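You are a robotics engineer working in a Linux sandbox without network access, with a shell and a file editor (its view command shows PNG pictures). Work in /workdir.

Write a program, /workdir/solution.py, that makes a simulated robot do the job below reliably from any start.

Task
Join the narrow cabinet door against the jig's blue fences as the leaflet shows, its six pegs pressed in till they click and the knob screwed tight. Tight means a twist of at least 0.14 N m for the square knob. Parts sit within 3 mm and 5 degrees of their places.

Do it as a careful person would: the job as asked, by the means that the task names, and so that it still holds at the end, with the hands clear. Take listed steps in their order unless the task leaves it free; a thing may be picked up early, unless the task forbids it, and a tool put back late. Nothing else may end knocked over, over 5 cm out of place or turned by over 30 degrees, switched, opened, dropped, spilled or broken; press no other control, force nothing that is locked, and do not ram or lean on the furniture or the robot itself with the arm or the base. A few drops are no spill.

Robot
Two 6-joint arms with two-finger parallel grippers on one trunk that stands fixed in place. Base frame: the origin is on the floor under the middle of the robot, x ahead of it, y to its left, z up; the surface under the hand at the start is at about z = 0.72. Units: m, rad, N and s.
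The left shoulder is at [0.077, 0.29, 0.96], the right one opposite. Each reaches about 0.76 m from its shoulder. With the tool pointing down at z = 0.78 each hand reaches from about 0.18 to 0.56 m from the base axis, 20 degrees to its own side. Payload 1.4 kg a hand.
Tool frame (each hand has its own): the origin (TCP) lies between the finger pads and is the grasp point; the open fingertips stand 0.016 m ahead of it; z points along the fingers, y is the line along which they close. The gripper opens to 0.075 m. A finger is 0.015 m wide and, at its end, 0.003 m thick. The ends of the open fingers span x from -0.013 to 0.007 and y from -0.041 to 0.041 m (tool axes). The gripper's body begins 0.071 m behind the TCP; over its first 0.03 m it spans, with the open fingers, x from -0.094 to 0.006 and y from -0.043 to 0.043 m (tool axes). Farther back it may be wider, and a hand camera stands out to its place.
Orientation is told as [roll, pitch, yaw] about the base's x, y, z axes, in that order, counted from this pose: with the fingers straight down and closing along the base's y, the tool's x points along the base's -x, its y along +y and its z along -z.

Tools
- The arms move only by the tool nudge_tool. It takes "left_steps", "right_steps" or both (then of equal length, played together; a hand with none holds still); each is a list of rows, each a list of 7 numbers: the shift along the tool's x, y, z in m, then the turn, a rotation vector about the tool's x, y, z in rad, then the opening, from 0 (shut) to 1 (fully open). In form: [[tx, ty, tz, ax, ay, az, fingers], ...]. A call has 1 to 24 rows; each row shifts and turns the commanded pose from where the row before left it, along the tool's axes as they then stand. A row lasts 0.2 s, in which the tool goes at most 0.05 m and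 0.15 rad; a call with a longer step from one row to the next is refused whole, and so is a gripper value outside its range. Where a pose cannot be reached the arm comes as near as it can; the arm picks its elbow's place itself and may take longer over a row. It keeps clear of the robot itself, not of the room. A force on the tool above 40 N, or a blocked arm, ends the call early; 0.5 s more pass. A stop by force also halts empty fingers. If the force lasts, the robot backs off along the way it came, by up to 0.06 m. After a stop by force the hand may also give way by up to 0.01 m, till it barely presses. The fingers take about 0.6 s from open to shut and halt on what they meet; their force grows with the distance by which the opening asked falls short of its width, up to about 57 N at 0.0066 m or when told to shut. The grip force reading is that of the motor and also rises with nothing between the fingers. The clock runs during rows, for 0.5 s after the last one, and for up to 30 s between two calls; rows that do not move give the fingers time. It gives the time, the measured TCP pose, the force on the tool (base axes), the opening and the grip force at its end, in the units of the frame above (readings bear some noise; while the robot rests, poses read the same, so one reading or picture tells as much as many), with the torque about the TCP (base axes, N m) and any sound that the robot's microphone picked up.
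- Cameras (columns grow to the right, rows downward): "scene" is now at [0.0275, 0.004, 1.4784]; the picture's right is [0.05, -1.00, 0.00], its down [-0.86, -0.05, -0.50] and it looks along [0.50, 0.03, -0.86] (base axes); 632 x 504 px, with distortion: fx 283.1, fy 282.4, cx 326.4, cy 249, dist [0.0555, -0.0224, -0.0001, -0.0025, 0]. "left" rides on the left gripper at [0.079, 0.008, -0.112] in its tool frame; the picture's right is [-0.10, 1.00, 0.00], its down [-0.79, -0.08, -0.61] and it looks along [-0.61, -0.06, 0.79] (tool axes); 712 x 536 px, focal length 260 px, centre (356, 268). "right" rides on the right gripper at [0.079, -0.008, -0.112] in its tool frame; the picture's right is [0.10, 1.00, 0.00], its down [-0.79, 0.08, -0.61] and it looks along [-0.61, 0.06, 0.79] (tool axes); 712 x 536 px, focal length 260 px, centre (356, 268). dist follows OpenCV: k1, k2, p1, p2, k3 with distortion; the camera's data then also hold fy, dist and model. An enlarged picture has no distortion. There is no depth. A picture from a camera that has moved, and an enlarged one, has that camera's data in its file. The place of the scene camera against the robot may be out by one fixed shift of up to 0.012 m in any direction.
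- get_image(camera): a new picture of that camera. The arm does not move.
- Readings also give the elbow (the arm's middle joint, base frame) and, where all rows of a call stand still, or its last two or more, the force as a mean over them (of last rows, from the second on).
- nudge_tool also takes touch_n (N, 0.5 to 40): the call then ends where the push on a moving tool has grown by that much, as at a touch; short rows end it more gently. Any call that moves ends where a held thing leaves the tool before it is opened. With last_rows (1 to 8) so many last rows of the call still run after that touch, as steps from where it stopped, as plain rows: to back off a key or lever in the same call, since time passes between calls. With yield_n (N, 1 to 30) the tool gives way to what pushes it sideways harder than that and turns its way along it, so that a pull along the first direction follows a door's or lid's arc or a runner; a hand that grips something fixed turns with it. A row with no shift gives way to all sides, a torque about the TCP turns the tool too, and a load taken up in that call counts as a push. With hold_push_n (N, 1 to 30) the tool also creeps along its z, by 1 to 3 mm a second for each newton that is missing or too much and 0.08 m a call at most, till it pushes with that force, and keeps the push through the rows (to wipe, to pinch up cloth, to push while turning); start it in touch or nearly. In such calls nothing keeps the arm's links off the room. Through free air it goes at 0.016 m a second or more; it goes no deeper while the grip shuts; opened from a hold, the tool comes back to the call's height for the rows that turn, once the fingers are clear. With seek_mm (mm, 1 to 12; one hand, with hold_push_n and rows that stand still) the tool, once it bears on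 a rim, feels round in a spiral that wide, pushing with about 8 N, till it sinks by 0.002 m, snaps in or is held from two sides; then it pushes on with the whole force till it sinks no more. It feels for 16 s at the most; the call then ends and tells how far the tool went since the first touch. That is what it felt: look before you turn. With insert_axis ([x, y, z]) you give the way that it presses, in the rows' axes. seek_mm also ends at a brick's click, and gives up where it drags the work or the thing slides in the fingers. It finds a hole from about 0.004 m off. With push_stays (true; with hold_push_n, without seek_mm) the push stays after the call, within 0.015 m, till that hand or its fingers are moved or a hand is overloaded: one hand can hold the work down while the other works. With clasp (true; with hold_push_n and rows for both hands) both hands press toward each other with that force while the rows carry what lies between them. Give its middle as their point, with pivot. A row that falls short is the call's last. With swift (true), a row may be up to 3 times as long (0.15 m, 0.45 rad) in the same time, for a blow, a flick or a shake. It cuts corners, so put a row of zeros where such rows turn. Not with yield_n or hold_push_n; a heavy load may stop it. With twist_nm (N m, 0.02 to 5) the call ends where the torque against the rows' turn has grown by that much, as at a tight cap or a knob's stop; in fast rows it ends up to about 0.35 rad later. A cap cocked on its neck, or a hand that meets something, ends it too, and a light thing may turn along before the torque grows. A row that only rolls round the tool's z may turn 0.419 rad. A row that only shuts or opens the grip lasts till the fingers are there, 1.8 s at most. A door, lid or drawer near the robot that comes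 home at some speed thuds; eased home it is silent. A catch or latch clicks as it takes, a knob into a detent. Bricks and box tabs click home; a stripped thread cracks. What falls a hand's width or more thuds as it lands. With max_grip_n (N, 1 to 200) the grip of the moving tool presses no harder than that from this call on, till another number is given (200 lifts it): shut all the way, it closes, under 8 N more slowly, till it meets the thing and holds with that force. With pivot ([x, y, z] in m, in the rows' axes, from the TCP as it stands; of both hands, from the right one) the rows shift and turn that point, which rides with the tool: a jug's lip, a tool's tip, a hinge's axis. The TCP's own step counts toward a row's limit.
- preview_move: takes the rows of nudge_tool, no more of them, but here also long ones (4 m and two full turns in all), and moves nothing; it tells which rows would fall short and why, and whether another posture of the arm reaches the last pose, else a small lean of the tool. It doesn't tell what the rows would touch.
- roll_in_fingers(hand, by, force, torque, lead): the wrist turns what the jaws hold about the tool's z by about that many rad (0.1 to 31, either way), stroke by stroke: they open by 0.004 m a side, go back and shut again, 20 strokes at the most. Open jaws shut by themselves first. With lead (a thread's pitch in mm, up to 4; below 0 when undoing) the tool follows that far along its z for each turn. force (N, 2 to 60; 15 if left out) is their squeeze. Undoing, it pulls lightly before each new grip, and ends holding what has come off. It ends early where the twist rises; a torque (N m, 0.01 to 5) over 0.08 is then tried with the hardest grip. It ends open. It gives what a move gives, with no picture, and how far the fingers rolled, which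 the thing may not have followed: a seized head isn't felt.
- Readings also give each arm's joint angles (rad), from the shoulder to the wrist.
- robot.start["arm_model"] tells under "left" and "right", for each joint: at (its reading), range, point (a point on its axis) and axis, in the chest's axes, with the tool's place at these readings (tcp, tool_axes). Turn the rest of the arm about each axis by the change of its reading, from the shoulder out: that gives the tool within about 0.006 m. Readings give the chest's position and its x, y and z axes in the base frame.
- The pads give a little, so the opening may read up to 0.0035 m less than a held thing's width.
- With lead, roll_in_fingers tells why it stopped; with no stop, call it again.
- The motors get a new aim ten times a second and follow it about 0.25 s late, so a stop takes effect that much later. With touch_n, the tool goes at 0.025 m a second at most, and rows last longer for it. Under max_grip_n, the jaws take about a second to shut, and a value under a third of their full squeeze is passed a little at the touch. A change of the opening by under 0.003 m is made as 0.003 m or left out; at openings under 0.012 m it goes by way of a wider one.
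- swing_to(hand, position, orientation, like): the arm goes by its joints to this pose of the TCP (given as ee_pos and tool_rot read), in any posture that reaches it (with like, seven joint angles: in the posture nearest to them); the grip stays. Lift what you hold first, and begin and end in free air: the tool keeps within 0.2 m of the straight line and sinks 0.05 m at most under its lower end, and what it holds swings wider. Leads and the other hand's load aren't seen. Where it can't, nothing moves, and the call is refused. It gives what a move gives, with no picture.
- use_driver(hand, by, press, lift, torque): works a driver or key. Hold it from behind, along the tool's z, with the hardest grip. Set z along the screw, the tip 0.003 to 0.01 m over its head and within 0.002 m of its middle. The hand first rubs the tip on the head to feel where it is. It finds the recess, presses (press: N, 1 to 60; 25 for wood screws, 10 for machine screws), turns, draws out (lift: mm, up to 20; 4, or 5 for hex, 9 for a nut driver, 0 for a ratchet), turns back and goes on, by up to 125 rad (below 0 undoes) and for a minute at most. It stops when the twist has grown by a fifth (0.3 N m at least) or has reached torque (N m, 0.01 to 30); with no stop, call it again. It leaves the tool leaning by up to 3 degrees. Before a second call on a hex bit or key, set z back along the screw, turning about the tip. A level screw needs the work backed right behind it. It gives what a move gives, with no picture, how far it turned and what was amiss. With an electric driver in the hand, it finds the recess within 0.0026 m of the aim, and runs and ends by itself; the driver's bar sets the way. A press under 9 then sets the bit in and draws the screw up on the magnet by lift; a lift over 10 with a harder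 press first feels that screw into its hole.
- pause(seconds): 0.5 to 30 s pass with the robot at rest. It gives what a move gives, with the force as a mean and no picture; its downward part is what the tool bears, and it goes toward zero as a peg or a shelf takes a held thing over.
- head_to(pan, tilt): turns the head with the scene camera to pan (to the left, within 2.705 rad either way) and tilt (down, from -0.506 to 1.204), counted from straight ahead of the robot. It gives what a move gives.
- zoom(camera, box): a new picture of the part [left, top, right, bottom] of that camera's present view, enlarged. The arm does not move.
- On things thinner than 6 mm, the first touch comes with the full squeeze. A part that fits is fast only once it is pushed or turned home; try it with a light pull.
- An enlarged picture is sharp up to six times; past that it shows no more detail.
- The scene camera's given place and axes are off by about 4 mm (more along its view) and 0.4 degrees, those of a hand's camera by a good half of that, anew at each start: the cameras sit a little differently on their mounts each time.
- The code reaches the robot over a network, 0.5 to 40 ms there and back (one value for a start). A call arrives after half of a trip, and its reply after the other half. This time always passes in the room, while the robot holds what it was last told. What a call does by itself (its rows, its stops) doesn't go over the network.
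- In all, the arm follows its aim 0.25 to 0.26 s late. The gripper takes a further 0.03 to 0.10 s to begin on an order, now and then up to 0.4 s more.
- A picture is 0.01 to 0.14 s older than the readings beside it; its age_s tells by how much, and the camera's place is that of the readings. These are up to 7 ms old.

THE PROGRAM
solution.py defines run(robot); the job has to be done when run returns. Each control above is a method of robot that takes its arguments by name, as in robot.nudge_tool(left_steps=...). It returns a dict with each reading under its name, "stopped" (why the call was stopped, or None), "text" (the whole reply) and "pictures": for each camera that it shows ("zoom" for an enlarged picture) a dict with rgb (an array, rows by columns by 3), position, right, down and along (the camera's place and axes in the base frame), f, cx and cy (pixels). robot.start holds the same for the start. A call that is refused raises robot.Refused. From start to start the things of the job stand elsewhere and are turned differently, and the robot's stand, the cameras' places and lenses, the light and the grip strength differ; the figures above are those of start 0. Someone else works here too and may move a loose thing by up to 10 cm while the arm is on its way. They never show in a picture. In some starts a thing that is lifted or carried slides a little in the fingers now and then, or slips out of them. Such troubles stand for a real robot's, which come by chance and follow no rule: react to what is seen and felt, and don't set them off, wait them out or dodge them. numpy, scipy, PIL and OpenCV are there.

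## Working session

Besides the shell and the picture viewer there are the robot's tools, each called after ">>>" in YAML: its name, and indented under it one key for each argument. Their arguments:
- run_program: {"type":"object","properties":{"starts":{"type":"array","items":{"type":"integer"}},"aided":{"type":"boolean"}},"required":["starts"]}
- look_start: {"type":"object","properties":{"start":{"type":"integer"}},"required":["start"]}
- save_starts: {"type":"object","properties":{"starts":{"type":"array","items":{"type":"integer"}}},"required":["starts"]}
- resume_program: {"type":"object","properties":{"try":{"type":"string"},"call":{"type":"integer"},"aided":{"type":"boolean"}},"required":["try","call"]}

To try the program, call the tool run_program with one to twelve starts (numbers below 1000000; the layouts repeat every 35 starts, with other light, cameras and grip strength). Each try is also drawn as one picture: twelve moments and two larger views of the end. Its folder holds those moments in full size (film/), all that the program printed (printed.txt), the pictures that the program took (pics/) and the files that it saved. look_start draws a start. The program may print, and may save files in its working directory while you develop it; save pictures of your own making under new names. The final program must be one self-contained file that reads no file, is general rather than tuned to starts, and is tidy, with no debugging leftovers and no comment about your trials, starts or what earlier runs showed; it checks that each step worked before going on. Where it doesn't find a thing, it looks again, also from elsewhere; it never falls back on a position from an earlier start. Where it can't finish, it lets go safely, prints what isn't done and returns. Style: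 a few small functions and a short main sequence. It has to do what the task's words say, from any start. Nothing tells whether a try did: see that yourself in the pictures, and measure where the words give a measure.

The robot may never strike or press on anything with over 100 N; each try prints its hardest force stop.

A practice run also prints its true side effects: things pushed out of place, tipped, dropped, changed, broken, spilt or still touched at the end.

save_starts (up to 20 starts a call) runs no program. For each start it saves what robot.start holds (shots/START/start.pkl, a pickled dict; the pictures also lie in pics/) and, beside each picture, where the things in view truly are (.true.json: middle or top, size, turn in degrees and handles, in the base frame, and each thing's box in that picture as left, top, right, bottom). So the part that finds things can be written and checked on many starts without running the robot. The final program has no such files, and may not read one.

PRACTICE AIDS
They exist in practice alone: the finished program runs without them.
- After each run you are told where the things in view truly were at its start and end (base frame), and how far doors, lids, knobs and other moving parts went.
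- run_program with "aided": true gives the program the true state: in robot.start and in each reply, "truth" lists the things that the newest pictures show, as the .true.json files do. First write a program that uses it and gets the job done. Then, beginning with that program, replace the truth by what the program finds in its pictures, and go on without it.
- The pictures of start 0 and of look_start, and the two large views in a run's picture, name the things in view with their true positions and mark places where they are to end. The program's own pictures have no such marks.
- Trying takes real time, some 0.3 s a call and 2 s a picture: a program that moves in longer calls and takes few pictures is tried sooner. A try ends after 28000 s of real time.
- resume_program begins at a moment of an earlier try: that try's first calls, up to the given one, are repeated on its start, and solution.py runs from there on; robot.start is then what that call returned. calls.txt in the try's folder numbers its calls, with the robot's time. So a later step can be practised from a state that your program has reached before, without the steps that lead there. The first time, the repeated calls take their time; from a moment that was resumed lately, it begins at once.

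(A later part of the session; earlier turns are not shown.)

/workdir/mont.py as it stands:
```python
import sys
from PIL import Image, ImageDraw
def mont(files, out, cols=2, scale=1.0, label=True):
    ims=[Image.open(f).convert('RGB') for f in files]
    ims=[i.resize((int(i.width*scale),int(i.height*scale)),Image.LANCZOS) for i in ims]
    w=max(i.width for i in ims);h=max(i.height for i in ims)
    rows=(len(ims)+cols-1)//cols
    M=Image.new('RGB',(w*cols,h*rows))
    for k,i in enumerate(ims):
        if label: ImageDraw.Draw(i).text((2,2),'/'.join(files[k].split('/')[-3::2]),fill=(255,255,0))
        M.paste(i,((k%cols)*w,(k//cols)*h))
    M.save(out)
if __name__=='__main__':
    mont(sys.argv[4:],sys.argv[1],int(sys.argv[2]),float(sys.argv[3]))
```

View /workdir/tmp/all0.png

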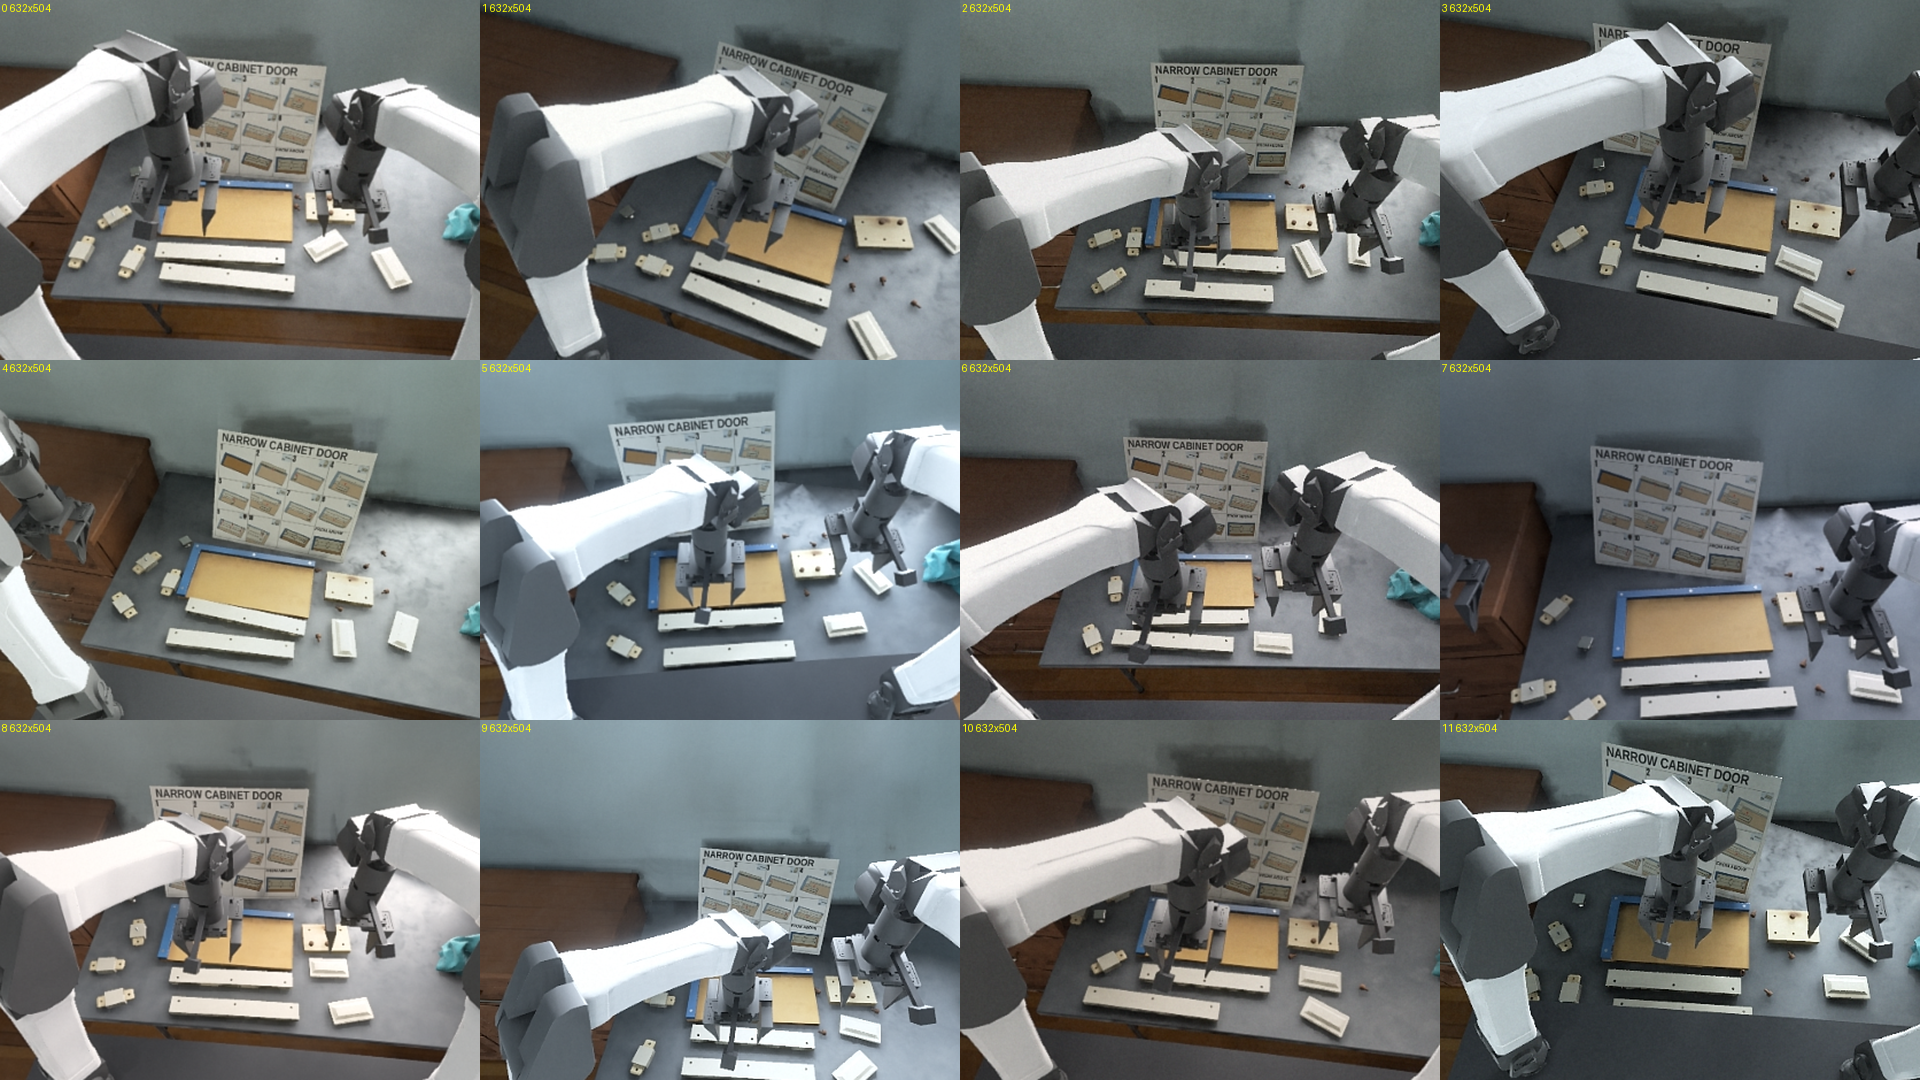

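```bash
cd /workdir; python3 - <<'EOF'
import json,glob,pickle, numpy as np
from collections import defaultdict
A=defaultdict(list)
for s in range(35):
    th={}
    for c in ['scene','left','right']:
        for t in json.load(open(f'/workdir/shots/{s}/pics/000_{c}.true.json'))['things']:
            th[(t['name'],tuple(t['centre']))]=t
    d=pickle.load(open(f'/workdir/shots/{s}/start.pkl','rb'))
    pg=[t for t in th.values() if t['name']=='walnut peg']
    st=[(t['centre'][:2],t['yaw']) for t in th.values() if t['name']=='door stile']
    print(s, d['head pan, tilt'], d['pictures']['scene']['f'], np.round(d['pictures']['scene']['position'],3), len(pg), sum(t['tilt']>45 for t in pg), st)
    for t in th.values():
        if 'size' in t: A[t['name']].append(t['centre']+t['size']+[t['tilt']])
        else: A[t['name']].append(t['centre']+[0,0,0,0])
for k,v in A.items():
    v=np.array(v); print(k,len(v),v.min(0),v.max(0))
EOF
```

```text
0 [0.054, 1.042] 283.1 [0.028 0.004 1.478] 6 3 [([0.411, 0.11], -90.0), ([0.344, 0.085], 87.0)]
1 [0.354, 1.031] 304.0 [0.024 0.026 1.479] 6 4 [([0.365, 0.084], -88.0), ([0.292, 0.078], 86.0)]
2 [0.035, 1.073] 255.7 [0.025 0.002 1.476] 6 3 [([0.367, -0.023], -92.0), ([0.282, 0.015], 89.0)]
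3 [0.194, 1.138] 277.2 [0.019 0.013 1.472] 6 5 [([0.32, 0.05], -90.0), ([0.226, 0.014], 89.0)]
4 [0.183, 1.061] 258.9 [0.025 0.013 1.477] 5 5 [([0.381, 0.097], -92.0), ([0.297, 0.119], 94.0)]
5 [-0.077, 1.124] 254.7 [ 0.021 -0.005  1.473] 6 4 [([0.32, 0.007], -91.0), ([0.225, -0.01], 90.0)]
6 [0.01, 1.028] 253.4 [2.900e-02 1.000e-03 1.479e+00] 5 5 [([0.419, 0.061], -89.0), ([0.346, 0.106], 86.0)]
7 [-0.065, 0.956] 305.0 [ 0.034 -0.005  1.485] 5 5 [([0.362, -0.038], -90.0), ([0.294, -0.082], 91.0)]
8 [0.08, 1.065] 261.3 [0.026 0.006 1.477] 6 4 [([0.368, 0.089], -88.0), ([0.283, 0.072], 91.0)]
9 [0.042, 0.908] 253.6 [0.037 0.003 1.489] 5 4 [([0.364, -0.036], -92.0), ([0.276, -0.025], 89.0)]
10 [0.113, 1.079] 273.4 [0.024 0.008 1.476] 6 5 [([0.361, 0.06], -90.0), ([0.28, 0.18], 89.0)]
11 [0.056, 1.178] 272.4 [0.016 0.004 1.469] 6 4 [([0.261, 0.06], -90.0), ([0.188, 0.034], 90.0)]
12 [0.009, 1.112] 308.7 [2.200e-02 1.000e-03 1.474e+00] 6 5 [([0.307, 0.062], -90.0), ([0.233, 0.135], 86.0)]
13 [0.119, 1.047] 250.9 [0.027 0.009 1.478] 6 4 [([0.407, -0.018], -90.0), ([0.323, -0.008], 89.0)]
14 [0.246, 1.126] 319.3 [0.019 0.016 1.472] 6 6 [([0.31, 0.161], -89.0), ([0.247, 0.14], 90.0)]
15 [0.187, 0.986] 272.7 [0.03  0.014 1.483] 5 4 [([0.415, 0.192], -92.0), ([0.33, 0.163], 89.0)]
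16 [0.211, 1.002] 258.7 [0.029 0.016 1.482] 6 3 [([0.361, 0.06], -90.0), ([0.282, 0.071], 87.0)]
17 [-0.073, 1.121] 256.7 [ 0.021 -0.005  1.473] 6 5 [([0.26, 0.063], -89.0), ([0.196, 0.071], 90.0)]
18 [0.052, 1.031] 290.3 [0.028 0.004 1.479] 6 6 [([0.417, 0.142], -90.0), ([0.353, 0.107], 89.0)]
19 [0.129, 0.941] 269.4 [0.034 0.01  1.486] 6 4 [([0.371, 0.023], -91.0), ([0.276, -0.016], 87.0)]
20 [0.028, 1.014] 281.6 [0.03  0.002 1.481] 6 4 [([0.412, 0.113], -91.0), ([0.339, 0.1], 94.0)]
21 [0.232, 1.026] 283.9 [0.027 0.017 1.48 ] 6 5 [([0.363, 0.152], -90.0), ([0.298, 0.086], 92.0)]
22 [0.024, 1.073] 273.1 [0.025 0.002 1.476] 6 5 [([0.413, -0.025], -92.0), ([0.326, -0.058], 88.0)]
23 [0.012, 1.049] 301.1 [2.700e-02 1.000e-03 1.478e+00] 6 6 [([0.369, 0.058], -89.0), ([0.294, 0.019], 93.0)]
24 [0.033, 1.045] 285.0 [0.027 0.002 1.478] 5 5 [([0.411, 0.11], -90.0), ([0.334, 0.13], 88.0)]
25 [0.239, 1.07] 272.2 [0.024 0.017 1.476] 6 4 [([0.415, 0.134], -93.0), ([0.345, 0.159], 91.0)]
26 [-0.08, 1.058] 304.0 [ 0.026 -0.006  1.477] 6 5 [([0.408, -0.008], -91.0), ([0.329, 0.0], 91.0)]
27 [-0.246, 1.119] 325.0 [ 0.02  -0.016  1.473] 6 4 [([0.311, -0.04], -90.0), ([0.235, -0.06], 87.0)]
28 [-0.147, 1.072] 314.1 [ 0.025 -0.01   1.476] 6 6 [([0.427, 0.185], -1.0), ([0.339, -0.081], 85.0)]
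29 [0.087, 1.105] 283.3 [0.023 0.006 1.474] 6 4 [([0.301, 0.033], -89.0), ([0.218, 0.109], -84.0)]
30 [-0.014, 1.075] 307.5 [ 2.500e-02 -1.000e-03  1.476e+00] 6 4 [([0.361, 0.06], -90.0), ([0.285, 0.067], 85.0)]
31 [0.258, 1.121] 271.9 [0.019 0.017 1.473] 6 6 [([0.314, 0.132], -90.0), ([0.234, 0.125], 90.0)]
32 [0.037, 1.087] 290.1 [0.024 0.003 1.475] 6 4 [([0.312, 0.018], -90.0), ([0.234, 0.038], 95.0)]
33 [-0.016, 1.087] 253.5 [ 2.400e-02 -1.000e-03  1.475e+00] 3 3 [([0.416, 0.028], -93.0), ([0.321, 0.036], 90.0)]
34 [-0.016, 1.201] 283.1 [ 1.500e-02 -1.000e-03  1.468e+00] 6 6 [([0.411, 0.06], -90.0), ([0.326, 0.049], 91.0)]
door stile 70 [ 0.188 -0.082  0.729  0.33   0.042  0.019  0.   ] [0.427 0.192 0.729 0.33  0.042 0.019 0.   ]
door rail 70 [0.212 0.174 0.729 0.04  0.09  0.019 0.   ] [0.659 0.495 0.729 0.04  0.09  0.019 0.   ]
knob rail 34 [0.347 0.232 0.735 0.04  0.09  0.031 0.   ] [0.665 0.449 0.735 0.04  0.09  0.031 0.   ]
raised panel 70 [ 0.241 -0.508  0.729  0.104  0.058  0.019  0.   ] [ 0.647 -0.103  0.729  0.104  0.058  0.019  0.   ]
walnut peg 201 [ 0.253 -0.432  0.727  0.014  0.014  0.022  0.   ] [ 7.50e-01 -3.90e-02  7.37e-01  1.40e-02  1.40e-02  2.20e-02  1.80e+02]
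square knob 35 [0.42  0.193 0.732 0.03  0.03  0.025 0.   ] [0.742 0.479 0.733 0.03  0.03  0.025 0.   ]
peg holder 27 [ 0.425 -0.33   0.729  0.132  0.09   0.018  0.   ] [ 0.661 -0.13   0.729  0.132  0.09   0.018  0.   ]
small teal t-shirt 7 [ 0.487 -0.661  0.746  0.     0.     0.     0.   ] [ 0.537 -0.611  0.746  0.     0.     0.     0.   ]
right hall chest top drawer 1 [0.628 0.7   0.705 0.    0.    0.    0.   ] [0.628 0.7   0.705 0.    0.    0.    0.   ]
leaflet 8 [ 0.648 -0.042  0.853  0.42   0.193  0.265  0.   ] [0.749 0.2   0.853 0.42  0.193 0.265 0.   ]
```

```bash
cd /workdir; cat > solution.py <<'EOF'
import numpy as np, pickle
def run(robot):
    robot.swing_to(hand="left", position=[0.15,0.55,1.02], orientation=[0,0,0.9])
    robot.swing_to(hand="right", position=[0.15,-0.55,1.02], orientation=[0,0,-0.9])
    out=[]
    r=robot.head_to(pan=0.0,tilt=1.04)
    r = robot.get_image(camera="scene"); out.append(r)
    p=r["pictures"]["scene"]
    def pix(P):
        d=np.array(P)-p["position"]
        return np.array([p["cx"]+p["f"]*(d@p["right"])/(d@p["along"]), p["cy"]+p["f"]*(d@p["down"])/(d@p["along"])])
    for x in (0.62,0.33):
        for y in (0.38,0.06,-0.28):
            c=pix([x,y,0.73]); h=p["f"]*0.27*(1 if x>0.5 else 1.1)
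            out.append(robot.zoom(camera="scene", box=[int(c[0]-h),int(c[1]-h*0.8),int(c[0]+h),int(c[1]+h*0.8)]))
    pickle.dump(out,open("out.pkl","wb"))
EOF
python3 - <<'EOF'
import json
for s in range(35):
    th={}
    for c in ['scene','left','right']:
        for t in json.load(open(f'/workdir/shots/{s}/pics/000_{c}.true.json'))['things']:
            th[(t['name'],tuple(t['centre']))]=t
    print(s,[t['tilt'] for t in th.values() if t['name']=='walnut peg'], [(t['centre'],t['yaw']) for t in th.values() if t['name'] in('square knob','leaflet')])
EOF
```

```text
0 [90, 0, 90, 90, 0, 0] [([0.665, 0.387, 0.732], 21.0)]
1 [90, 90, 90, 90, 0, 0] [([0.426, 0.462, 0.732], -118.0)]
2 [0, 0, 0, 90, 90, 90] [([0.625, 0.267, 0.732], 172.0)]
3 [90, 0, 90, 90, 90, 90] [([0.533, 0.374, 0.732], 20.0)]
4 [90, 90, 90, 90, 90] [([0.601, 0.332, 0.732], -133.0)]
5 [0, 0, 90, 90, 90, 90] [([0.541, 0.279, 0.732], 90.0)]
6 [90, 90, 90, 90, 90] [([0.607, 0.328, 0.732], -86.0)]
7 [90, 90, 90, 90, 90] [([0.452, 0.215, 0.732], -15.0)]
8 [0, 0, 90, 90, 90, 90] [([0.616, 0.434, 0.732], -109.0), ([0.749, 0.126, 0.853], -86.0)]
9 [90, 0, 90, 90, 90] [([0.532, 0.267, 0.732], 117.0)]
10 [90, 0, 90, 90, 90, 90] [([0.517, 0.377, 0.732], 9.0), ([0.719, 0.044, 0.853], -93.0)]
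11 [180, 90, 90, 90, 0, 0] [([0.478, 0.338, 0.732], -93.0), ([0.648, 0.063, 0.853], -102.0)]
12 [90, 0, 90, 90, 90, 90] [([0.567, 0.327, 0.732], -163.0)]
13 [90, 90, 90, 0, 0, 90] [([0.599, 0.296, 0.732], -176.0)]
14 [90, 90, 90, 90, 90, 90] [([0.571, 0.44, 0.732], -37.0), ([0.715, 0.035, 0.853], -85.0)]
15 [90, 90, 90, 90, 0] [([0.494, 0.372, 0.732], 133.0)]
16 [180, 0, 90, 90, 0, 0] [([0.476, 0.332, 0.732], -76.0)]
17 [90, 90, 90, 0, 90, 90] [([0.568, 0.31, 0.732], 128.0), ([0.653, -0.042, 0.853], -86.0)]
18 [90, 90, 90, 90, 90, 90] [([0.629, 0.439, 0.732], 93.0)]
19 [90, 90, 0, 90, 0, 90] [([0.541, 0.267, 0.733], 171.0)]
20 [90, 90, 0, 90, 0, 90] [([0.646, 0.479, 0.732], -8.0)]
21 [90, 90, 90, 90, 0, 90] [([0.579, 0.354, 0.732], 65.0), ([0.712, 0.014, 0.853], -90.0)]
22 [90, 0, 90, 90, 90, 90] [([0.629, 0.314, 0.732], -95.0)]
23 [90, 90, 90, 90, 90, 90] [([0.513, 0.314, 0.732], 154.0)]
24 [90, 90, 90, 90, 90] [([0.742, 0.409, 0.732], -40.0)]
25 [90, 0, 90, 90, 0, 90] [([0.723, 0.337, 0.732], 108.0)]
26 [90, 90, 90, 90, 0, 90] [([0.583, 0.247, 0.732], -173.0)]
27 [90, 0, 0, 90, 90, 90] [([0.42, 0.193, 0.732], -147.0)]
28 [90, 90, 90, 90, 90, 90] [([0.611, 0.277, 0.732], -176.0)]
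29 [90, 0, 90, 90, 0, 90] [([0.501, 0.359, 0.732], 93.0), ([0.694, 0.2, 0.853], -84.0)]
30 [90, 0, 90, 0, 90, 90] [([0.606, 0.296, 0.732], -167.0)]
31 [90, 90, 90, 90, 90, 90] [([0.599, 0.415, 0.732], -163.0)]
32 [90, 90, 0, 90, 90, 0] [([0.534, 0.264, 0.732], -103.0), ([0.74, 0.004, 0.853], -87.0)]
33 [90, 90, 90] [([0.704, 0.354, 0.732], -41.0)]
34 [90, 90, 90, 90, 90, 90] [([0.511, 0.435, 0.732], 25.0)]
```

>>> run_program:
  starts: [0,1,2,3,4,5,6,7,8,9,10,11]
  aided: true

```text
start 0: the program ran to its end; ended at 5 s after 10 calls; force stops 0; side effects: none; picture: runs/004_start0/film.png
truly, at the start (base frame, m): door stile middle [0.411, 0.11, 0.729], turned -90.0 degrees; door stile middle [0.344, 0.085, 0.729], turned 87.0 degrees; door rail middle [0.398, 0.464, 0.729], turned -99.0 degrees; door rail middle [0.378, 0.33, 0.729], turned -107.0 degrees; knob rail middle [0.51, 0.411, 0.735], turned 42.0 degrees; raised panel middle [0.399, -0.322, 0.729], turned -159.0 degrees; raised panel middle [0.452, -0.163, 0.729], turned -57.0 degrees; walnut peg middle [0.573, -0.091, 0.727], turned 126.0 degrees; walnut peg middle [0.55, -0.18, 0.737], turned -90.0 degrees; walnut peg middle [0.497, -0.301, 0.727], turned 64.0 degrees; walnut peg middle [0.61, -0.093, 0.727], turned -129.0 degrees; walnut peg middle [0.6, -0.18, 0.737], turned -90.0 degrees; walnut peg middle [0.6, -0.226, 0.737], turned -90.0 degrees; square knob middle [0.665, 0.387, 0.732], turned 21.0 degrees; peg holder middle [0.575, -0.18, 0.729], turned -90.0 degrees
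truly, at the end (base frame, m): door stile middle [0.411, 0.11, 0.729], turned -90.0 degrees; door stile middle [0.344, 0.085, 0.729], turned 87.0 degrees; door rail middle [0.398, 0.464, 0.729], turned -99.0 degrees; door rail middle [0.378, 0.33, 0.729], turned -107.0 degrees; knob rail middle [0.51, 0.411, 0.735], turned 42.0 degrees; raised panel middle [0.399, -0.322, 0.729], turned -159.0 degrees; raised panel middle [0.452, -0.163, 0.729], turned -57.0 degrees; walnut peg middle [0.573, -0.091, 0.727], turned 126.0 degrees; walnut peg middle [0.55, -0.18, 0.737], turned -90.0 degrees; walnut peg middle [0.497, -0.301, 0.727], turned 64.0 degrees; walnut peg middle [0.61, -0.093, 0.727], turned -129.0 degrees; walnut peg middle [0.6, -0.18, 0.737], turned -90.0 degrees; walnut peg middle [0.6, -0.226, 0.737], turned -90.0 degrees; square knob middle [0.665, 0.387, 0.732], turned 21.0 degrees

start 1: the program ran to its end; ended at 4 s after 10 calls; force stops 0; side effects: none; picture: runs/004_start1/film.png
truly, at the start (base frame, m): door stile middle [0.365, 0.084, 0.729], turned -88.0 degrees; door stile middle [0.292, 0.078, 0.729], turned 86.0 degrees; door rail middle [0.306, 0.455, 0.729], turned 23.0 degrees; door rail middle [0.313, 0.331, 0.729], turned 179.0 degrees; knob rail middle [0.403, 0.358, 0.735], turned 38.0 degrees; raised panel middle [0.647, -0.318, 0.729], turned -133.0 degrees; raised panel middle [0.319, -0.181, 0.729], turned 40.0 degrees; walnut peg middle [0.423, -0.126, 0.727], turned 111.0 degrees; walnut peg middle [0.462, -0.189, 0.727], turned -80.0 degrees; walnut peg middle [0.43, -0.266, 0.727], turned -115.0 degrees; walnut peg middle [0.495, -0.1, 0.727], turned -14.0 degrees; walnut peg middle [0.619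, -0.16, 0.737], turned -72.0 degrees; walnut peg middle [0.633, -0.203, 0.737], turned -72.0 degrees; square knob middle [0.426, 0.462, 0.732], turned -118.0 degrees; small teal t-shirt middle [0.487, -0.611, 0.746], its own corners (two of the hem, then the upper outer ends) [[0.505, -0.619, 0.721], [0.471, -0.56, 0.721], [0.449, -0.524, 0.725], [0.553, -0.684, 0.721]], the middle of its top edge [0.487, -0.496, 0.721], 24% lying open
truly, at the end (base frame, m): door stile middle [0.365, 0.084, 0.729], turned -88.0 degrees; door stile middle [0.292, 0.078, 0.729], turned 86.0 degrees; door rail middle [0.306, 0.455, 0.729], turned 23.0 degrees; door rail middle [0.313, 0.331, 0.729], turned 179.0 degrees; knob rail middle [0.403, 0.358, 0.735], turned 38.0 degrees; raised panel middle [0.647, -0.318, 0.729], turned -133.0 degrees; raised panel middle [0.319, -0.181, 0.729], turned 40.0 degrees; walnut peg middle [0.423, -0.126, 0.727], turned 111.0 degrees; walnut peg middle [0.462, -0.189, 0.727], turned -80.0 degrees; walnut peg middle [0.43, -0.266, 0.727], turned -115.0 degrees; walnut peg middle [0.495, -0.1, 0.727], turned -14.0 degrees; walnut peg middle [0.619, -0.16, 0.737], turned -72.0 degrees; walnut peg middle [0.633, -0.203, 0.737], turned -72.0 degrees; square knob middle [0.426, 0.462, 0.732], turned -118.0 degrees; small teal t-shirt middle [0.487, -0.611, 0.746], its own corners (two of the hem, then the upper outer ends) [[0.505, -0.619, 0.721], [0.471, -0.56, 0.721], [0.449, -0.524, 0.725], [0.553, -0.684, 0.721]], the middle of its top edge [0.487, -0.496, 0.721], 24% lying open

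start 2: the program ran to its end; ended at 5 s after 10 calls; force stops 0; side effects: none; picture: runs/004_start2/film.png
truly, at the start (base frame, m): door stile middle [0.367, -0.023, 0.729], turned -92.0 degrees; door stile middle [0.282, 0.015, 0.729], turned 89.0 degrees; door rail middle [0.43, 0.319, 0.729], turned 26.0 degrees; door rail middle [0.304, 0.281, 0.729], turned -141.0 degrees; knob rail middle [0.424, 0.232, 0.735], turned -89.0 degrees; raised panel middle [0.387, -0.257, 0.729], turned 21.0 degrees; raised panel middle [0.423, -0.399, 0.729], turned 171.0 degrees; walnut peg middle [0.496, -0.225, 0.737], turned -92.0 degrees; walnut peg middle [0.494, -0.271, 0.737], turned -92.0 degrees; walnut peg middle [0.493, -0.317, 0.737], turned -92.0 degrees; walnut peg middle [0.642, -0.266, 0.727], turned 32.0 degrees; walnut peg middle [0.655, -0.225, 0.727], turned 140.0 degrees; walnut peg middle [0.6, -0.377, 0.727], turned -108.0 degrees; square knob middle [0.625, 0.267, 0.732], turned 172.0 degrees; peg holder middle [0.519, -0.271, 0.729], turned -92.0 degrees
truly, at the end (base frame, m): door stile middle [0.367, -0.023, 0.729], turned -92.0 degrees; door stile middle [0.282, 0.015, 0.729], turned 89.0 degrees; door rail middle [0.43, 0.319, 0.729], turned 26.0 degrees; door rail middle [0.304, 0.281, 0.729], turned -141.0 degrees; knob rail middle [0.424, 0.232, 0.735], turned -89.0 degrees; raised panel middle [0.387, -0.257, 0.729], turned 21.0 degrees; raised panel middle [0.423, -0.399, 0.729], turned 171.0 degrees; walnut peg middle [0.496, -0.225, 0.737], turned -92.0 degrees; walnut peg middle [0.494, -0.271, 0.737], turned -92.0 degrees; walnut peg middle [0.493, -0.317, 0.737], turned -92.0 degrees; walnut peg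 middle [0.642, -0.266, 0.727], turned 32.0 degrees; walnut peg middle [0.655, -0.225, 0.727], turned 140.0 degrees; walnut peg middle [0.6, -0.377, 0.727], turned -108.0 degrees; square knob middle [0.625, 0.267, 0.732], turned 172.0 degrees

start 3: the program ran to its end; ended at 5 s after 10 calls; force stops 0; side effects: none; picture: runs/004_start3/film.png
truly, at the start (base frame, m): door stile middle [0.32, 0.05, 0.729], turned -90.0 degrees; door stile middle [0.226, 0.014, 0.729], turned 89.0 degrees; door rail middle [0.3, 0.378, 0.729], turned -131.0 degrees; door rail middle [0.27, 0.264, 0.729], turned -88.0 degrees; knob rail middle [0.457, 0.359, 0.735], turned -158.0 degrees; raised panel middle [0.243, -0.247, 0.729], turned -106.0 degrees; raised panel middle [0.343, -0.196, 0.729], turned -104.0 degrees; walnut peg middle [0.447, -0.154, 0.727], turned 101.0 degrees; walnut peg middle [0.45, -0.23, 0.737], turned -90.0 degrees; walnut peg middle [0.348, -0.325, 0.727], turned 42.0 degrees; walnut peg middle [0.585, -0.09, 0.727], turned 30.0 degrees; walnut peg middle [0.599, -0.201, 0.727], turned 115.0 degrees; walnut peg middle [0.625, -0.274, 0.727], turned 168.0 degrees; square knob middle [0.533, 0.374, 0.732], turned 20.0 degrees; peg holder middle [0.475, -0.23, 0.729], turned -90.0 degrees
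truly, at the end (base frame, m): door stile middle [0.32, 0.05, 0.729], turned -90.0 degrees; door stile middle [0.226, 0.014, 0.729], turned 89.0 degrees; door rail middle [0.3, 0.378, 0.729], turned -131.0 degrees; door rail middle [0.27, 0.264, 0.729], turned -88.0 degrees; knob rail middle [0.457, 0.359, 0.735], turned -158.0 degrees; raised panel middle [0.243, -0.247, 0.729], turned -106.0 degrees; raised panel middle [0.343, -0.196, 0.729], turned -104.0 degrees; walnut peg middle [0.447, -0.154, 0.727], turned 101.0 degrees; walnut peg middle [0.45, -0.23, 0.737], turned -90.0 degrees; walnut peg middle [0.348, -0.325, 0.727], turned 42.0 degrees; walnut peg middle [0.585, -0.09, 0.727], turned 30.0 degrees; walnut peg middle [0.599, -0.201, 0.727], turned 115.0 degrees; walnut peg middle [0.625, -0.274, 0.727], turned 168.0 degrees; square knob middle [0.533, 0.374, 0.732], turned 20.0 degrees; small teal t-shirt middle [0.437, -0.661, 0.746], its own corners (two of the hem, then the upper outer ends) [[0.455, -0.669, 0.721], [0.421, -0.61, 0.721], [0.399, -0.574, 0.725], [0.503, -0.734, 0.721]], the middle of its top edge [0.437, -0.546, 0.721], 24% lying open

start 4: the program ran to its end; ended at 4 s after 10 calls; force stops 0; side effects: none; picture: runs/004_start4/film.png
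truly, at the start (base frame, m): door stile middle [0.381, 0.097, 0.729], turned -92.0 degrees; door stile middle [0.297, 0.119, 0.729], turned 94.0 degrees; door rail middle [0.355, 0.435, 0.729], turned -38.0 degrees; door rail middle [0.452, 0.331, 0.729], turned 85.0 degrees; knob rail middle [0.506, 0.425, 0.735], turned -120.0 degrees; raised panel middle [0.37, -0.171, 0.729], turned -174.0 degrees; raised panel middle [0.419, -0.326, 0.729], turned -16.0 degrees; walnut peg middle [0.358, -0.107, 0.727], turned 104.0 degrees; walnut peg middle [0.457, -0.156, 0.727], turned 156.0 degrees; walnut peg middle [0.536, -0.283, 0.727], turned 123.0 degrees; walnut peg middle [0.578, -0.09, 0.727], turned -68.0 degrees; walnut peg middle [0.676, -0.283, 0.727], turned -155.0 degrees; square knob middle [0.601, 0.332, 0.732], turned -133.0 degrees; small teal t-shirt middle [0.487, -0.611, 0.746], its own corners (two of the hem, then the upper outer ends) [[0.505, -0.619, 0.721], [0.471, -0.56, 0.721], [0.449, -0.524, 0.725], [0.553, -0.684, 0.721]], the middle of its top edge [0.487, -0.496, 0.721], 24% lying open
truly, at the end (base frame, m): door stile middle [0.381, 0.097, 0.729], turned -92.0 degrees; door stile middle [0.297, 0.119, 0.729], turned 94.0 degrees; door rail middle [0.355, 0.435, 0.729], turned -38.0 degrees; door rail middle [0.452, 0.331, 0.729], turned 85.0 degrees; knob rail middle [0.506, 0.425, 0.735], turned -120.0 degrees; raised panel middle [0.37, -0.171, 0.729], turned -174.0 degrees; raised panel middle [0.419, -0.326, 0.729], turned -16.0 degrees; walnut peg middle [0.358, -0.107, 0.727], turned 104.0 degrees; walnut peg middle [0.457, -0.156, 0.727], turned 156.0 degrees; walnut peg middle [0.536, -0.283, 0.727], turned 123.0 degrees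; walnut peg middle [0.578, -0.09, 0.727], turned -68.0 degrees; walnut peg middle [0.622, -0.232, 0.727], turned -41.0 degrees; walnut peg middle [0.676, -0.283, 0.727], turned -155.0 degrees; square knob middle [0.601, 0.332, 0.732], turned -133.0 degrees; small teal t-shirt middle [0.487, -0.611, 0.746], its own corners (two of the hem, then the upper outer ends) [[0.505, -0.619, 0.721], [0.471, -0.56, 0.721], [0.449, -0.524, 0.725], [0.553, -0.684, 0.721]], the middle of its top edge [0.487, -0.496, 0.721], 24% lying open

start 5: the program ran to its end; ended at 5 s after 10 calls; force stops 0; side effects: none; picture: runs/004_start5/film.png
truly, at the start (base frame, m): door stile middle [0.32, 0.007, 0.729], turned -91.0 degrees; door stile middle [0.225, -0.01, 0.729], turned 90.0 degrees; door rail middle [0.42, 0.281, 0.729], turned -44.0 degrees; door rail middle [0.265, 0.259, 0.729], turned -29.0 degrees; knob rail middle [0.578, 0.349, 0.735], turned 70.0 degrees; raised panel middle [0.28, -0.321, 0.729], turned 94.0 degrees; raised panel middle [0.42, -0.433, 0.729], turned -153.0 degrees; walnut peg middle [0.45, -0.234, 0.737], turned -90.0 degrees; walnut peg middle [0.45, -0.28, 0.737], turned -90.0 degrees; walnut peg middle [0.385, -0.238, 0.727], turned 105.0 degrees; walnut peg middle [0.584, -0.211, 0.727], turned -178.0 degrees; walnut peg middle [0.548, -0.288, 0.727], turned 45.0 degrees; walnut peg middle [0.574, -0.331, 0.727], turned -166.0 degrees; square knob middle [0.541, 0.279, 0.732], turned 90.0 degrees; peg holder middle [0.475, -0.28, 0.729], turned -90.0 degrees
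truly, at the end (base frame, m): door stile middle [0.32, 0.007, 0.729], turned -91.0 degrees; door stile middle [0.225, -0.01, 0.729], turned 90.0 degrees; door rail middle [0.42, 0.281, 0.729], turned -44.0 degrees; door rail middle [0.265, 0.259, 0.729], turned -29.0 degrees; knob rail middle [0.578, 0.349, 0.735], turned 70.0 degrees; raised panel middle [0.28, -0.321, 0.729], turned 94.0 degrees; raised panel middle [0.42, -0.433, 0.729], turned -153.0 degrees; walnut peg middle [0.45, -0.234, 0.737], turned -90.0 degrees; walnut peg middle [0.45, -0.28, 0.737], turned -90.0 degrees; walnut peg middle [0.385, -0.238, 0.727], turned 105.0 degrees; walnut peg middle [0.548, -0.288, 0.727], turned 45.0 degrees; walnut peg middle [0.574, -0.331, 0.727], turned -166.0 degrees; square knob middle [0.541, 0.279, 0.732], turned 90.0 degrees; small teal t-shirt middle [0.437, -0.711, 0.746], its own corners (two of the hem, then the upper outer ends) [[0.455, -0.719, 0.721], [0.421, -0.66, 0.721], [0.399, -0.624, 0.725], [0.503, -0.784, 0.721]], the middle of its top edge [0.437, -0.596, 0.721], 24% lying open

start 6: the program ran to its end; ended at 5 s after 10 calls; force stops 0; side effects: none; picture: runs/004_start6/film.png
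truly, at the start (base frame, m): door stile middle [0.419, 0.061, 0.729], turned -89.0 degrees; door stile middle [0.346, 0.106, 0.729], turned 86.0 degrees; door rail middle [0.353, 0.329, 0.729], turned 120.0 degrees; door rail middle [0.519, 0.296, 0.729], turned 100.0 degrees; knob rail middle [0.625, 0.394, 0.735], turned 82.0 degrees; raised panel middle [0.346, -0.168, 0.729], turned 86.0 degrees; raised panel middle [0.426, -0.34, 0.729], turned -12.0 degrees; walnut peg middle [0.504, -0.131, 0.727], turned 105.0 degrees; walnut peg middle [0.495, -0.19, 0.727], turned 148.0 degrees; walnut peg middle [0.513, -0.301, 0.727], turned 128.0 degrees; walnut peg middle [0.564, -0.14, 0.727], turned 53.0 degrees; walnut peg middle [0.651, -0.207, 0.727], turned 46.0 degrees; square knob middle [0.607, 0.328, 0.732], turned -86.0 degrees; peg holder middle [0.575, -0.23, 0.729], turned -90.0 degrees
truly, at the end (base frame, m): door stile middle [0.419, 0.061, 0.729], turned -89.0 degrees; door stile middle [0.346, 0.106, 0.729], turned 86.0 degrees; door rail middle [0.353, 0.329, 0.729], turned 120.0 degrees; door rail middle [0.519, 0.296, 0.729], turned 100.0 degrees; knob rail middle [0.625, 0.394, 0.735], turned 82.0 degrees; raised panel middle [0.346, -0.168, 0.729], turned 86.0 degrees; raised panel middle [0.426, -0.34, 0.729], turned -12.0 degrees; walnut peg middle [0.504, -0.131, 0.727], turned 105.0 degrees; walnut peg middle [0.495, -0.19, 0.727], turned 148.0 degrees; walnut peg middle [0.513, -0.301, 0.727], turned 128.0 degrees; walnut peg middle [0.564, -0.14, 0.727], turned 53.0 degrees; walnut peg middle [0.633, -0.315, 0.727], turned 140.0 degrees; square knob middle [0.607, 0.328, 0.732], turned -86.0 degrees

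start 7: the program ran to its end; ended at 4 s after 10 calls; force stops 0; side effects: none; picture: runs/004_start7/film.png
truly, at the start (base frame, m): door stile middle [0.362, -0.038, 0.729], turned -90.0 degrees; door stile middle [0.294, -0.082, 0.729], turned 91.0 degrees; door rail middle [0.56, 0.301, 0.729], turned 54.0 degrees; door rail middle [0.291, 0.202, 0.729], turned 35.0 degrees; knob rail middle [0.347, 0.316, 0.735], turned 12.0 degrees; raised panel middle [0.309, -0.426, 0.729], turned -103.0 degrees; raised panel middle [0.416, -0.465, 0.729], turned 73.0 degrees; walnut peg middle [0.311, -0.309, 0.727], turned 138.0 degrees; walnut peg middle [0.375, -0.289, 0.727], turned -127.0 degrees; walnut peg middle [0.549, -0.256, 0.727], turned 179.0 degrees; walnut peg middle [0.637, -0.312, 0.727], turned 87.0 degrees; walnut peg middle [0.652, -0.402, 0.727], turned 79.0 degrees; square knob middle [0.452, 0.215, 0.732], turned -15.0 degrees; peg holder middle [0.525, -0.33, 0.729], turned -90.0 degrees; right hall chest top drawer middle [0.628, 0.7, 0.705], slid to 0.0 (shut 0.0, open 0.25)
truly, at the end (base frame, m): door stile middle [0.362, -0.038, 0.729], turned -90.0 degrees; door stile middle [0.294, -0.082, 0.729], turned 91.0 degrees; door rail middle [0.56, 0.301, 0.729], turned 54.0 degrees; door rail middle [0.291, 0.202, 0.729], turned 35.0 degrees; knob rail middle [0.347, 0.316, 0.735], turned 12.0 degrees; raised panel middle [0.309, -0.426, 0.729], turned -103.0 degrees; raised panel middle [0.416, -0.465, 0.729], turned 73.0 degrees; walnut peg middle [0.311, -0.309, 0.727], turned 138.0 degrees; walnut peg middle [0.375, -0.289, 0.727], turned -127.0 degrees; walnut peg middle [0.54, -0.454, 0.727], turned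 0.0 degrees; walnut peg middle [0.549, -0.256, 0.727], turned 179.0 degrees; walnut peg middle [0.637, -0.312, 0.727], turned 87.0 degrees; walnut peg middle [0.652, -0.402, 0.727], turned 79.0 degrees; square knob middle [0.452, 0.215, 0.732], turned -15.0 degrees
truly, parts that move: right hall chest top drawer slides from 0 (shut) to 250 (open) mm: 0 at the start, 0 to 0 on the way, 0 at the end

start 8: the program ran to its end; ended at 5 s after 10 calls; force stops 0; side effects: none; picture: runs/004_start8/film.png
truly, at the start (base frame, m): door stile middle [0.368, 0.089, 0.729], turned -88.0 degrees; door stile middle [0.283, 0.072, 0.729], turned 91.0 degrees; door rail middle [0.287, 0.383, 0.729], turned 21.0 degrees; door rail middle [0.38, 0.435, 0.729], turned -172.0 degrees; knob rail middle [0.495, 0.38, 0.735], turned 104.0 degrees; raised panel middle [0.302, -0.227, 0.729], turned -76.0 degrees; raised panel middle [0.423, -0.176, 0.729], turned -87.0 degrees; walnut peg middle [0.492, -0.127, 0.737], turned -85.0 degrees; walnut peg middle [0.495, -0.173, 0.737], turned -85.0 degrees; walnut peg middle [0.493, -0.323, 0.727], turned -22.0 degrees; walnut peg middle [0.666, -0.141, 0.727], turned -164.0 degrees; walnut peg middle [0.593, -0.236, 0.727], turned -89.0 degrees; walnut peg middle [0.633, -0.328, 0.727], turned -11.0 degrees; square knob middle [0.616, 0.434, 0.732], turned -109.0 degrees; peg holder middle [0.52, -0.171, 0.729], turned -85.0 degrees; leaflet middle [0.749, 0.126, 0.853], turned -86.0 degrees
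truly, at the end (base frame, m): door stile middle [0.368, 0.089, 0.729], turned -88.0 degrees; door stile middle [0.283, 0.072, 0.729], turned 91.0 degrees; door rail middle [0.287, 0.383, 0.729], turned 21.0 degrees; door rail middle [0.38, 0.435, 0.729], turned -172.0 degrees; knob rail middle [0.495, 0.38, 0.735], turned 104.0 degrees; raised panel middle [0.302, -0.227, 0.729], turned -76.0 degrees; raised panel middle [0.423, -0.176, 0.729], turned -87.0 degrees; walnut peg middle [0.492, -0.127, 0.737], turned -85.0 degrees; walnut peg middle [0.495, -0.173, 0.737], turned -85.0 degrees; walnut peg middle [0.493, -0.323, 0.727], turned -22.0 degrees; walnut peg middle [0.593, -0.236, 0.727], turned -89.0 degrees; walnut peg middle [0.633, -0.328, 0.727], turned -11.0 degrees; square knob middle [0.616, 0.434, 0.732], turned -109.0 degrees; small teal t-shirt middle [0.487, -0.611, 0.746], its own corners (two of the hem, then the upper outer ends) [[0.505, -0.619, 0.721], [0.471, -0.56, 0.721], [0.449, -0.524, 0.725], [0.553, -0.684, 0.721]], the middle of its top edge [0.487, -0.496, 0.721], 24% lying open

start 9: the program ran to its end; ended at 5 s after 10 calls; force stops 0; side effects: none; picture: runs/004_start9/film.png
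truly, at the start (base frame, m): door stile middle [0.364, -0.036, 0.729], turned -92.0 degrees; door stile middle [0.276, -0.025, 0.729], turned 89.0 degrees; door rail middle [0.301, 0.246, 0.729], turned -104.0 degrees; door rail middle [0.472, 0.239, 0.729], turned -3.0 degrees; knob rail middle [0.665, 0.237, 0.735], turned -161.0 degrees; raised panel middle [0.286, -0.293, 0.729], turned -52.0 degrees; raised panel middle [0.402, -0.332, 0.729], turned -104.0 degrees; walnut peg middle [0.388, -0.229, 0.727], turned 169.0 degrees; walnut peg middle [0.5, -0.33, 0.737], turned -90.0 degrees; walnut peg middle [0.462, -0.39, 0.727], turned 157.0 degrees; walnut peg middle [0.523, -0.234, 0.727], turned -56.0 degrees; walnut peg middle [0.732, -0.325, 0.727], turned -103.0 degrees; square knob middle [0.532, 0.267, 0.732], turned 117.0 degrees; peg holder middle [0.525, -0.33, 0.729], turned -90.0 degrees
truly, at the end (base frame, m): door stile middle [0.364, -0.036, 0.729], turned -92.0 degrees; door stile middle [0.276, -0.025, 0.729], turned 89.0 degrees; door rail middle [0.301, 0.246, 0.729], turned -104.0 degrees; door rail middle [0.472, 0.239, 0.729], turned -3.0 degrees; knob rail middle [0.665, 0.237, 0.735], turned -161.0 degrees; raised panel middle [0.286, -0.293, 0.729], turned -52.0 degrees; raised panel middle [0.402, -0.332, 0.729], turned -104.0 degrees; walnut peg middle [0.388, -0.229, 0.727], turned 169.0 degrees; walnut peg middle [0.5, -0.33, 0.737], turned -90.0 degrees; walnut peg middle [0.462, -0.39, 0.727], turned 157.0 degrees; walnut peg middle [0.523, -0.234, 0.727], turned -56.0 degrees; walnut peg middle [0.58, -0.325, 0.727], turned 39.0 degrees; walnut peg middle [0.732, -0.325, 0.727], turned -103.0 degrees; square knob middle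 [0.532, 0.267, 0.732], turned 117.0 degrees

start 10: the program ran to its end; ended at 5 s after 10 calls; force stops 0; side effects: none; picture: runs/004_start10/film.png
truly, at the start (base frame, m): door stile middle [0.361, 0.06, 0.729], turned -90.0 degrees; door stile middle [0.28, 0.18, 0.729], turned 89.0 degrees; door rail middle [0.38, 0.316, 0.729], turned 39.0 degrees; door rail middle [0.61, 0.347, 0.729], turned 38.0 degrees; knob rail middle [0.533, 0.44, 0.735], turned -91.0 degrees; raised panel middle [0.297, -0.24, 0.729], turned 65.0 degrees; raised panel middle [0.396, -0.233, 0.729], turned -95.0 degrees; walnut peg middle [0.457, -0.165, 0.727], turned -154.0 degrees; walnut peg middle [0.502, -0.218, 0.737], turned -92.0 degrees; walnut peg middle [0.384, -0.344, 0.727], turned 155.0 degrees; walnut peg middle [0.731, -0.2, 0.727], turned -3.0 degrees; walnut peg middle [0.628, -0.252, 0.727], turned -19.0 degrees; walnut peg middle [0.742, -0.297, 0.727], turned -82.0 degrees; square knob middle [0.517, 0.377, 0.732], turned 9.0 degrees; peg holder middle [0.527, -0.219, 0.729], turned -92.0 degrees; leaflet middle [0.719, 0.044, 0.853], turned -93.0 degrees
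truly, at the end (base frame, m): door stile middle [0.361, 0.06, 0.729], turned -90.0 degrees; door stile middle [0.28, 0.18, 0.729], turned 89.0 degrees; door rail middle [0.38, 0.316, 0.729], turned 39.0 degrees; door rail middle [0.61, 0.347, 0.729], turned 38.0 degrees; knob rail middle [0.533, 0.44, 0.735], turned -91.0 degrees; raised panel middle [0.297, -0.24, 0.729], turned 65.0 degrees; raised panel middle [0.396, -0.233, 0.729], turned -95.0 degrees; walnut peg middle [0.457, -0.165, 0.727], turned -154.0 degrees; walnut peg middle [0.502, -0.218, 0.737], turned -92.0 degrees; walnut peg middle [0.384, -0.344, 0.727], turned 155.0 degrees; walnut peg middle [0.628, -0.252, 0.727], turned -19.0 degrees; walnut peg middle [0.742, -0.297, 0.727], turned -82.0 degrees; square knob middle [0.517, 0.377, 0.732], turned 9.0 degrees; small teal t-shirt middle [0.487, -0.661, 0.746], its own corners (two of the hem, then the upper outer ends) [[0.505, -0.669, 0.721], [0.471, -0.61, 0.721], [0.449, -0.574, 0.725], [0.553, -0.734, 0.721]], the middle of its top edge [0.487, -0.546, 0.721], 24% lying open

start 11: the program ran to its end; ended at 5 s after 10 calls; force stops 0; side effects: none; picture: runs/004_start11/film.png
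truly, at the start (base frame, m): door stile middle [0.261, 0.06, 0.729], turned -90.0 degrees; door stile middle [0.188, 0.034, 0.729], turned 90.0 degrees; door rail middle [0.229, 0.41, 0.729], turned -64.0 degrees; door rail middle [0.219, 0.308, 0.729], turned -90.0 degrees; knob rail middle [0.369, 0.368, 0.735], turned -52.0 degrees; raised panel middle [0.28, -0.362, 0.729], turned 91.0 degrees; raised panel middle [0.403, -0.418, 0.729], turned -129.0 degrees; walnut peg middle [0.299, -0.11, 0.731], turned 168.0 degrees; walnut peg middle [0.357, -0.233, 0.727], turned 94.0 degrees; walnut peg middle [0.253, -0.172, 0.727], turned 48.0 degrees; walnut peg middle [0.476, -0.14, 0.727], turned -27.0 degrees; walnut peg middle [0.465, -0.239, 0.737], turned -89.0 degrees; walnut peg middle [0.465, -0.285, 0.737], turned -89.0 degrees; square knob middle [0.478, 0.338, 0.732], turned -93.0 degrees; peg holder middle [0.44, -0.24, 0.729], turned -89.0 degrees; leaflet middle [0.648, 0.063, 0.853], turned -102.0 degrees
truly, at the end (base frame, m): door stile middle [0.261, 0.06, 0.729], turned -90.0 degrees; door stile middle [0.188, 0.034, 0.729], turned 90.0 degrees; door rail middle [0.229, 0.41, 0.729], turned -64.0 degrees; door rail middle [0.219, 0.308, 0.729], turned -90.0 degrees; knob rail middle [0.369, 0.368, 0.735], turned -52.0 degrees; raised panel middle [0.28, -0.362, 0.729], turned 91.0 degrees; raised panel middle [0.403, -0.418, 0.729], turned -129.0 degrees; walnut peg middle [0.299, -0.11, 0.731], turned 168.0 degrees; walnut peg middle [0.357, -0.233, 0.727], turned 94.0 degrees; walnut peg middle [0.253, -0.172, 0.727], turned 48.0 degrees; walnut peg middle [0.476, -0.14, 0.727], turned -27.0 degrees; walnut peg middle [0.465, -0.239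, 0.737], turned -89.0 degrees; walnut peg middle [0.465, -0.285, 0.737], turned -89.0 degrees; square knob middle [0.478, 0.338, 0.732], turned -93.0 degrees; small teal t-shirt middle [0.387, -0.661, 0.746], its own corners (two of the hem, then the upper outer ends) [[0.405, -0.669, 0.721], [0.371, -0.61, 0.721], [0.349, -0.574, 0.725], [0.453, -0.734, 0.721]], the middle of its top edge [0.387, -0.546, 0.721], 24% lying open
```

```bash
cd /workdir; ls runs/004_start0 runs/004_start0/pics; python3 - <<'EOF'
import pickle
o=pickle.load(open('runs/004_start0/out.pkl','rb'))
print(o[0].keys()); print(o[0]['truth'][:3]); print([t['name'] for t in o[0]['truth']]); print(o[1].keys()); print(o[1]['truth'][:1])
EOF
python3 mont.py tmp/a.png 3 0.9 runs/004_start11/pics/00[5-9]_zoom.png runs/004_start11/pics/010_zoom.png
```

```text
runs/004_start0:
calls.txt
film
film.png
out.pkl
pics
printed.txt
solution.py

runs/004_start0/pics:
000_left.json
000_left.png
000_right.json
000_right.png
000_scene.json
000_scene.png
004_scene.json
004_scene.png
005_zoom.json
005_zoom.png
006_zoom.json
006_zoom.png
007_zoom.json
007_zoom.png
008_zoom.json
008_zoom.png
009_zoom.json
009_zoom.png
010_zoom.json
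010_zoom.png
dict_keys(['stopped', 'text', 'taken', 'truth', 'pictures'])
[{'name': 'door stile', 'centre': [0.411, 0.11, 0.729], 'size': [0.33, 0.042, 0.019], 'yaw': -90.0, 'tilt': 0, 'foot_top_z': [0.72, 0.739]}, {'name': 'door stile', 'centre': [0.344, 0.085, 0.729], 'size': [0.33, 0.042, 0.019], 'yaw': 87.0, 'tilt': 0, 'foot_top_z': [0.72, 0.739]}, {'name': 'door rail', 'centre': [0.398, 0.464, 0.729], 'size': [0.04, 0.09, 0.019], 'yaw': -99.0, 'tilt': 0, 'foot_top_z': [0.72, 0.739]}]
['door stile', 'door stile', 'door rail', 'door rail', 'knob rail', 'raised panel', 'raised panel', 'walnut peg', 'walnut peg', 'walnut peg', 'walnut peg', 'walnut peg', 'walnut peg', 'square knob']
dict_keys(['stopped', 'text', '4.12 times; it has an f, cx and cy of its own', 'truth', 'pictures'])
[{'name': 'door stile', 'centre': [0.411, 0.11, 0.729], 'size': [0.33, 0.042, 0.019], 'yaw': -90.0, 'tilt': 0, 'foot_top_z': [0.72, 0.739]}]
```

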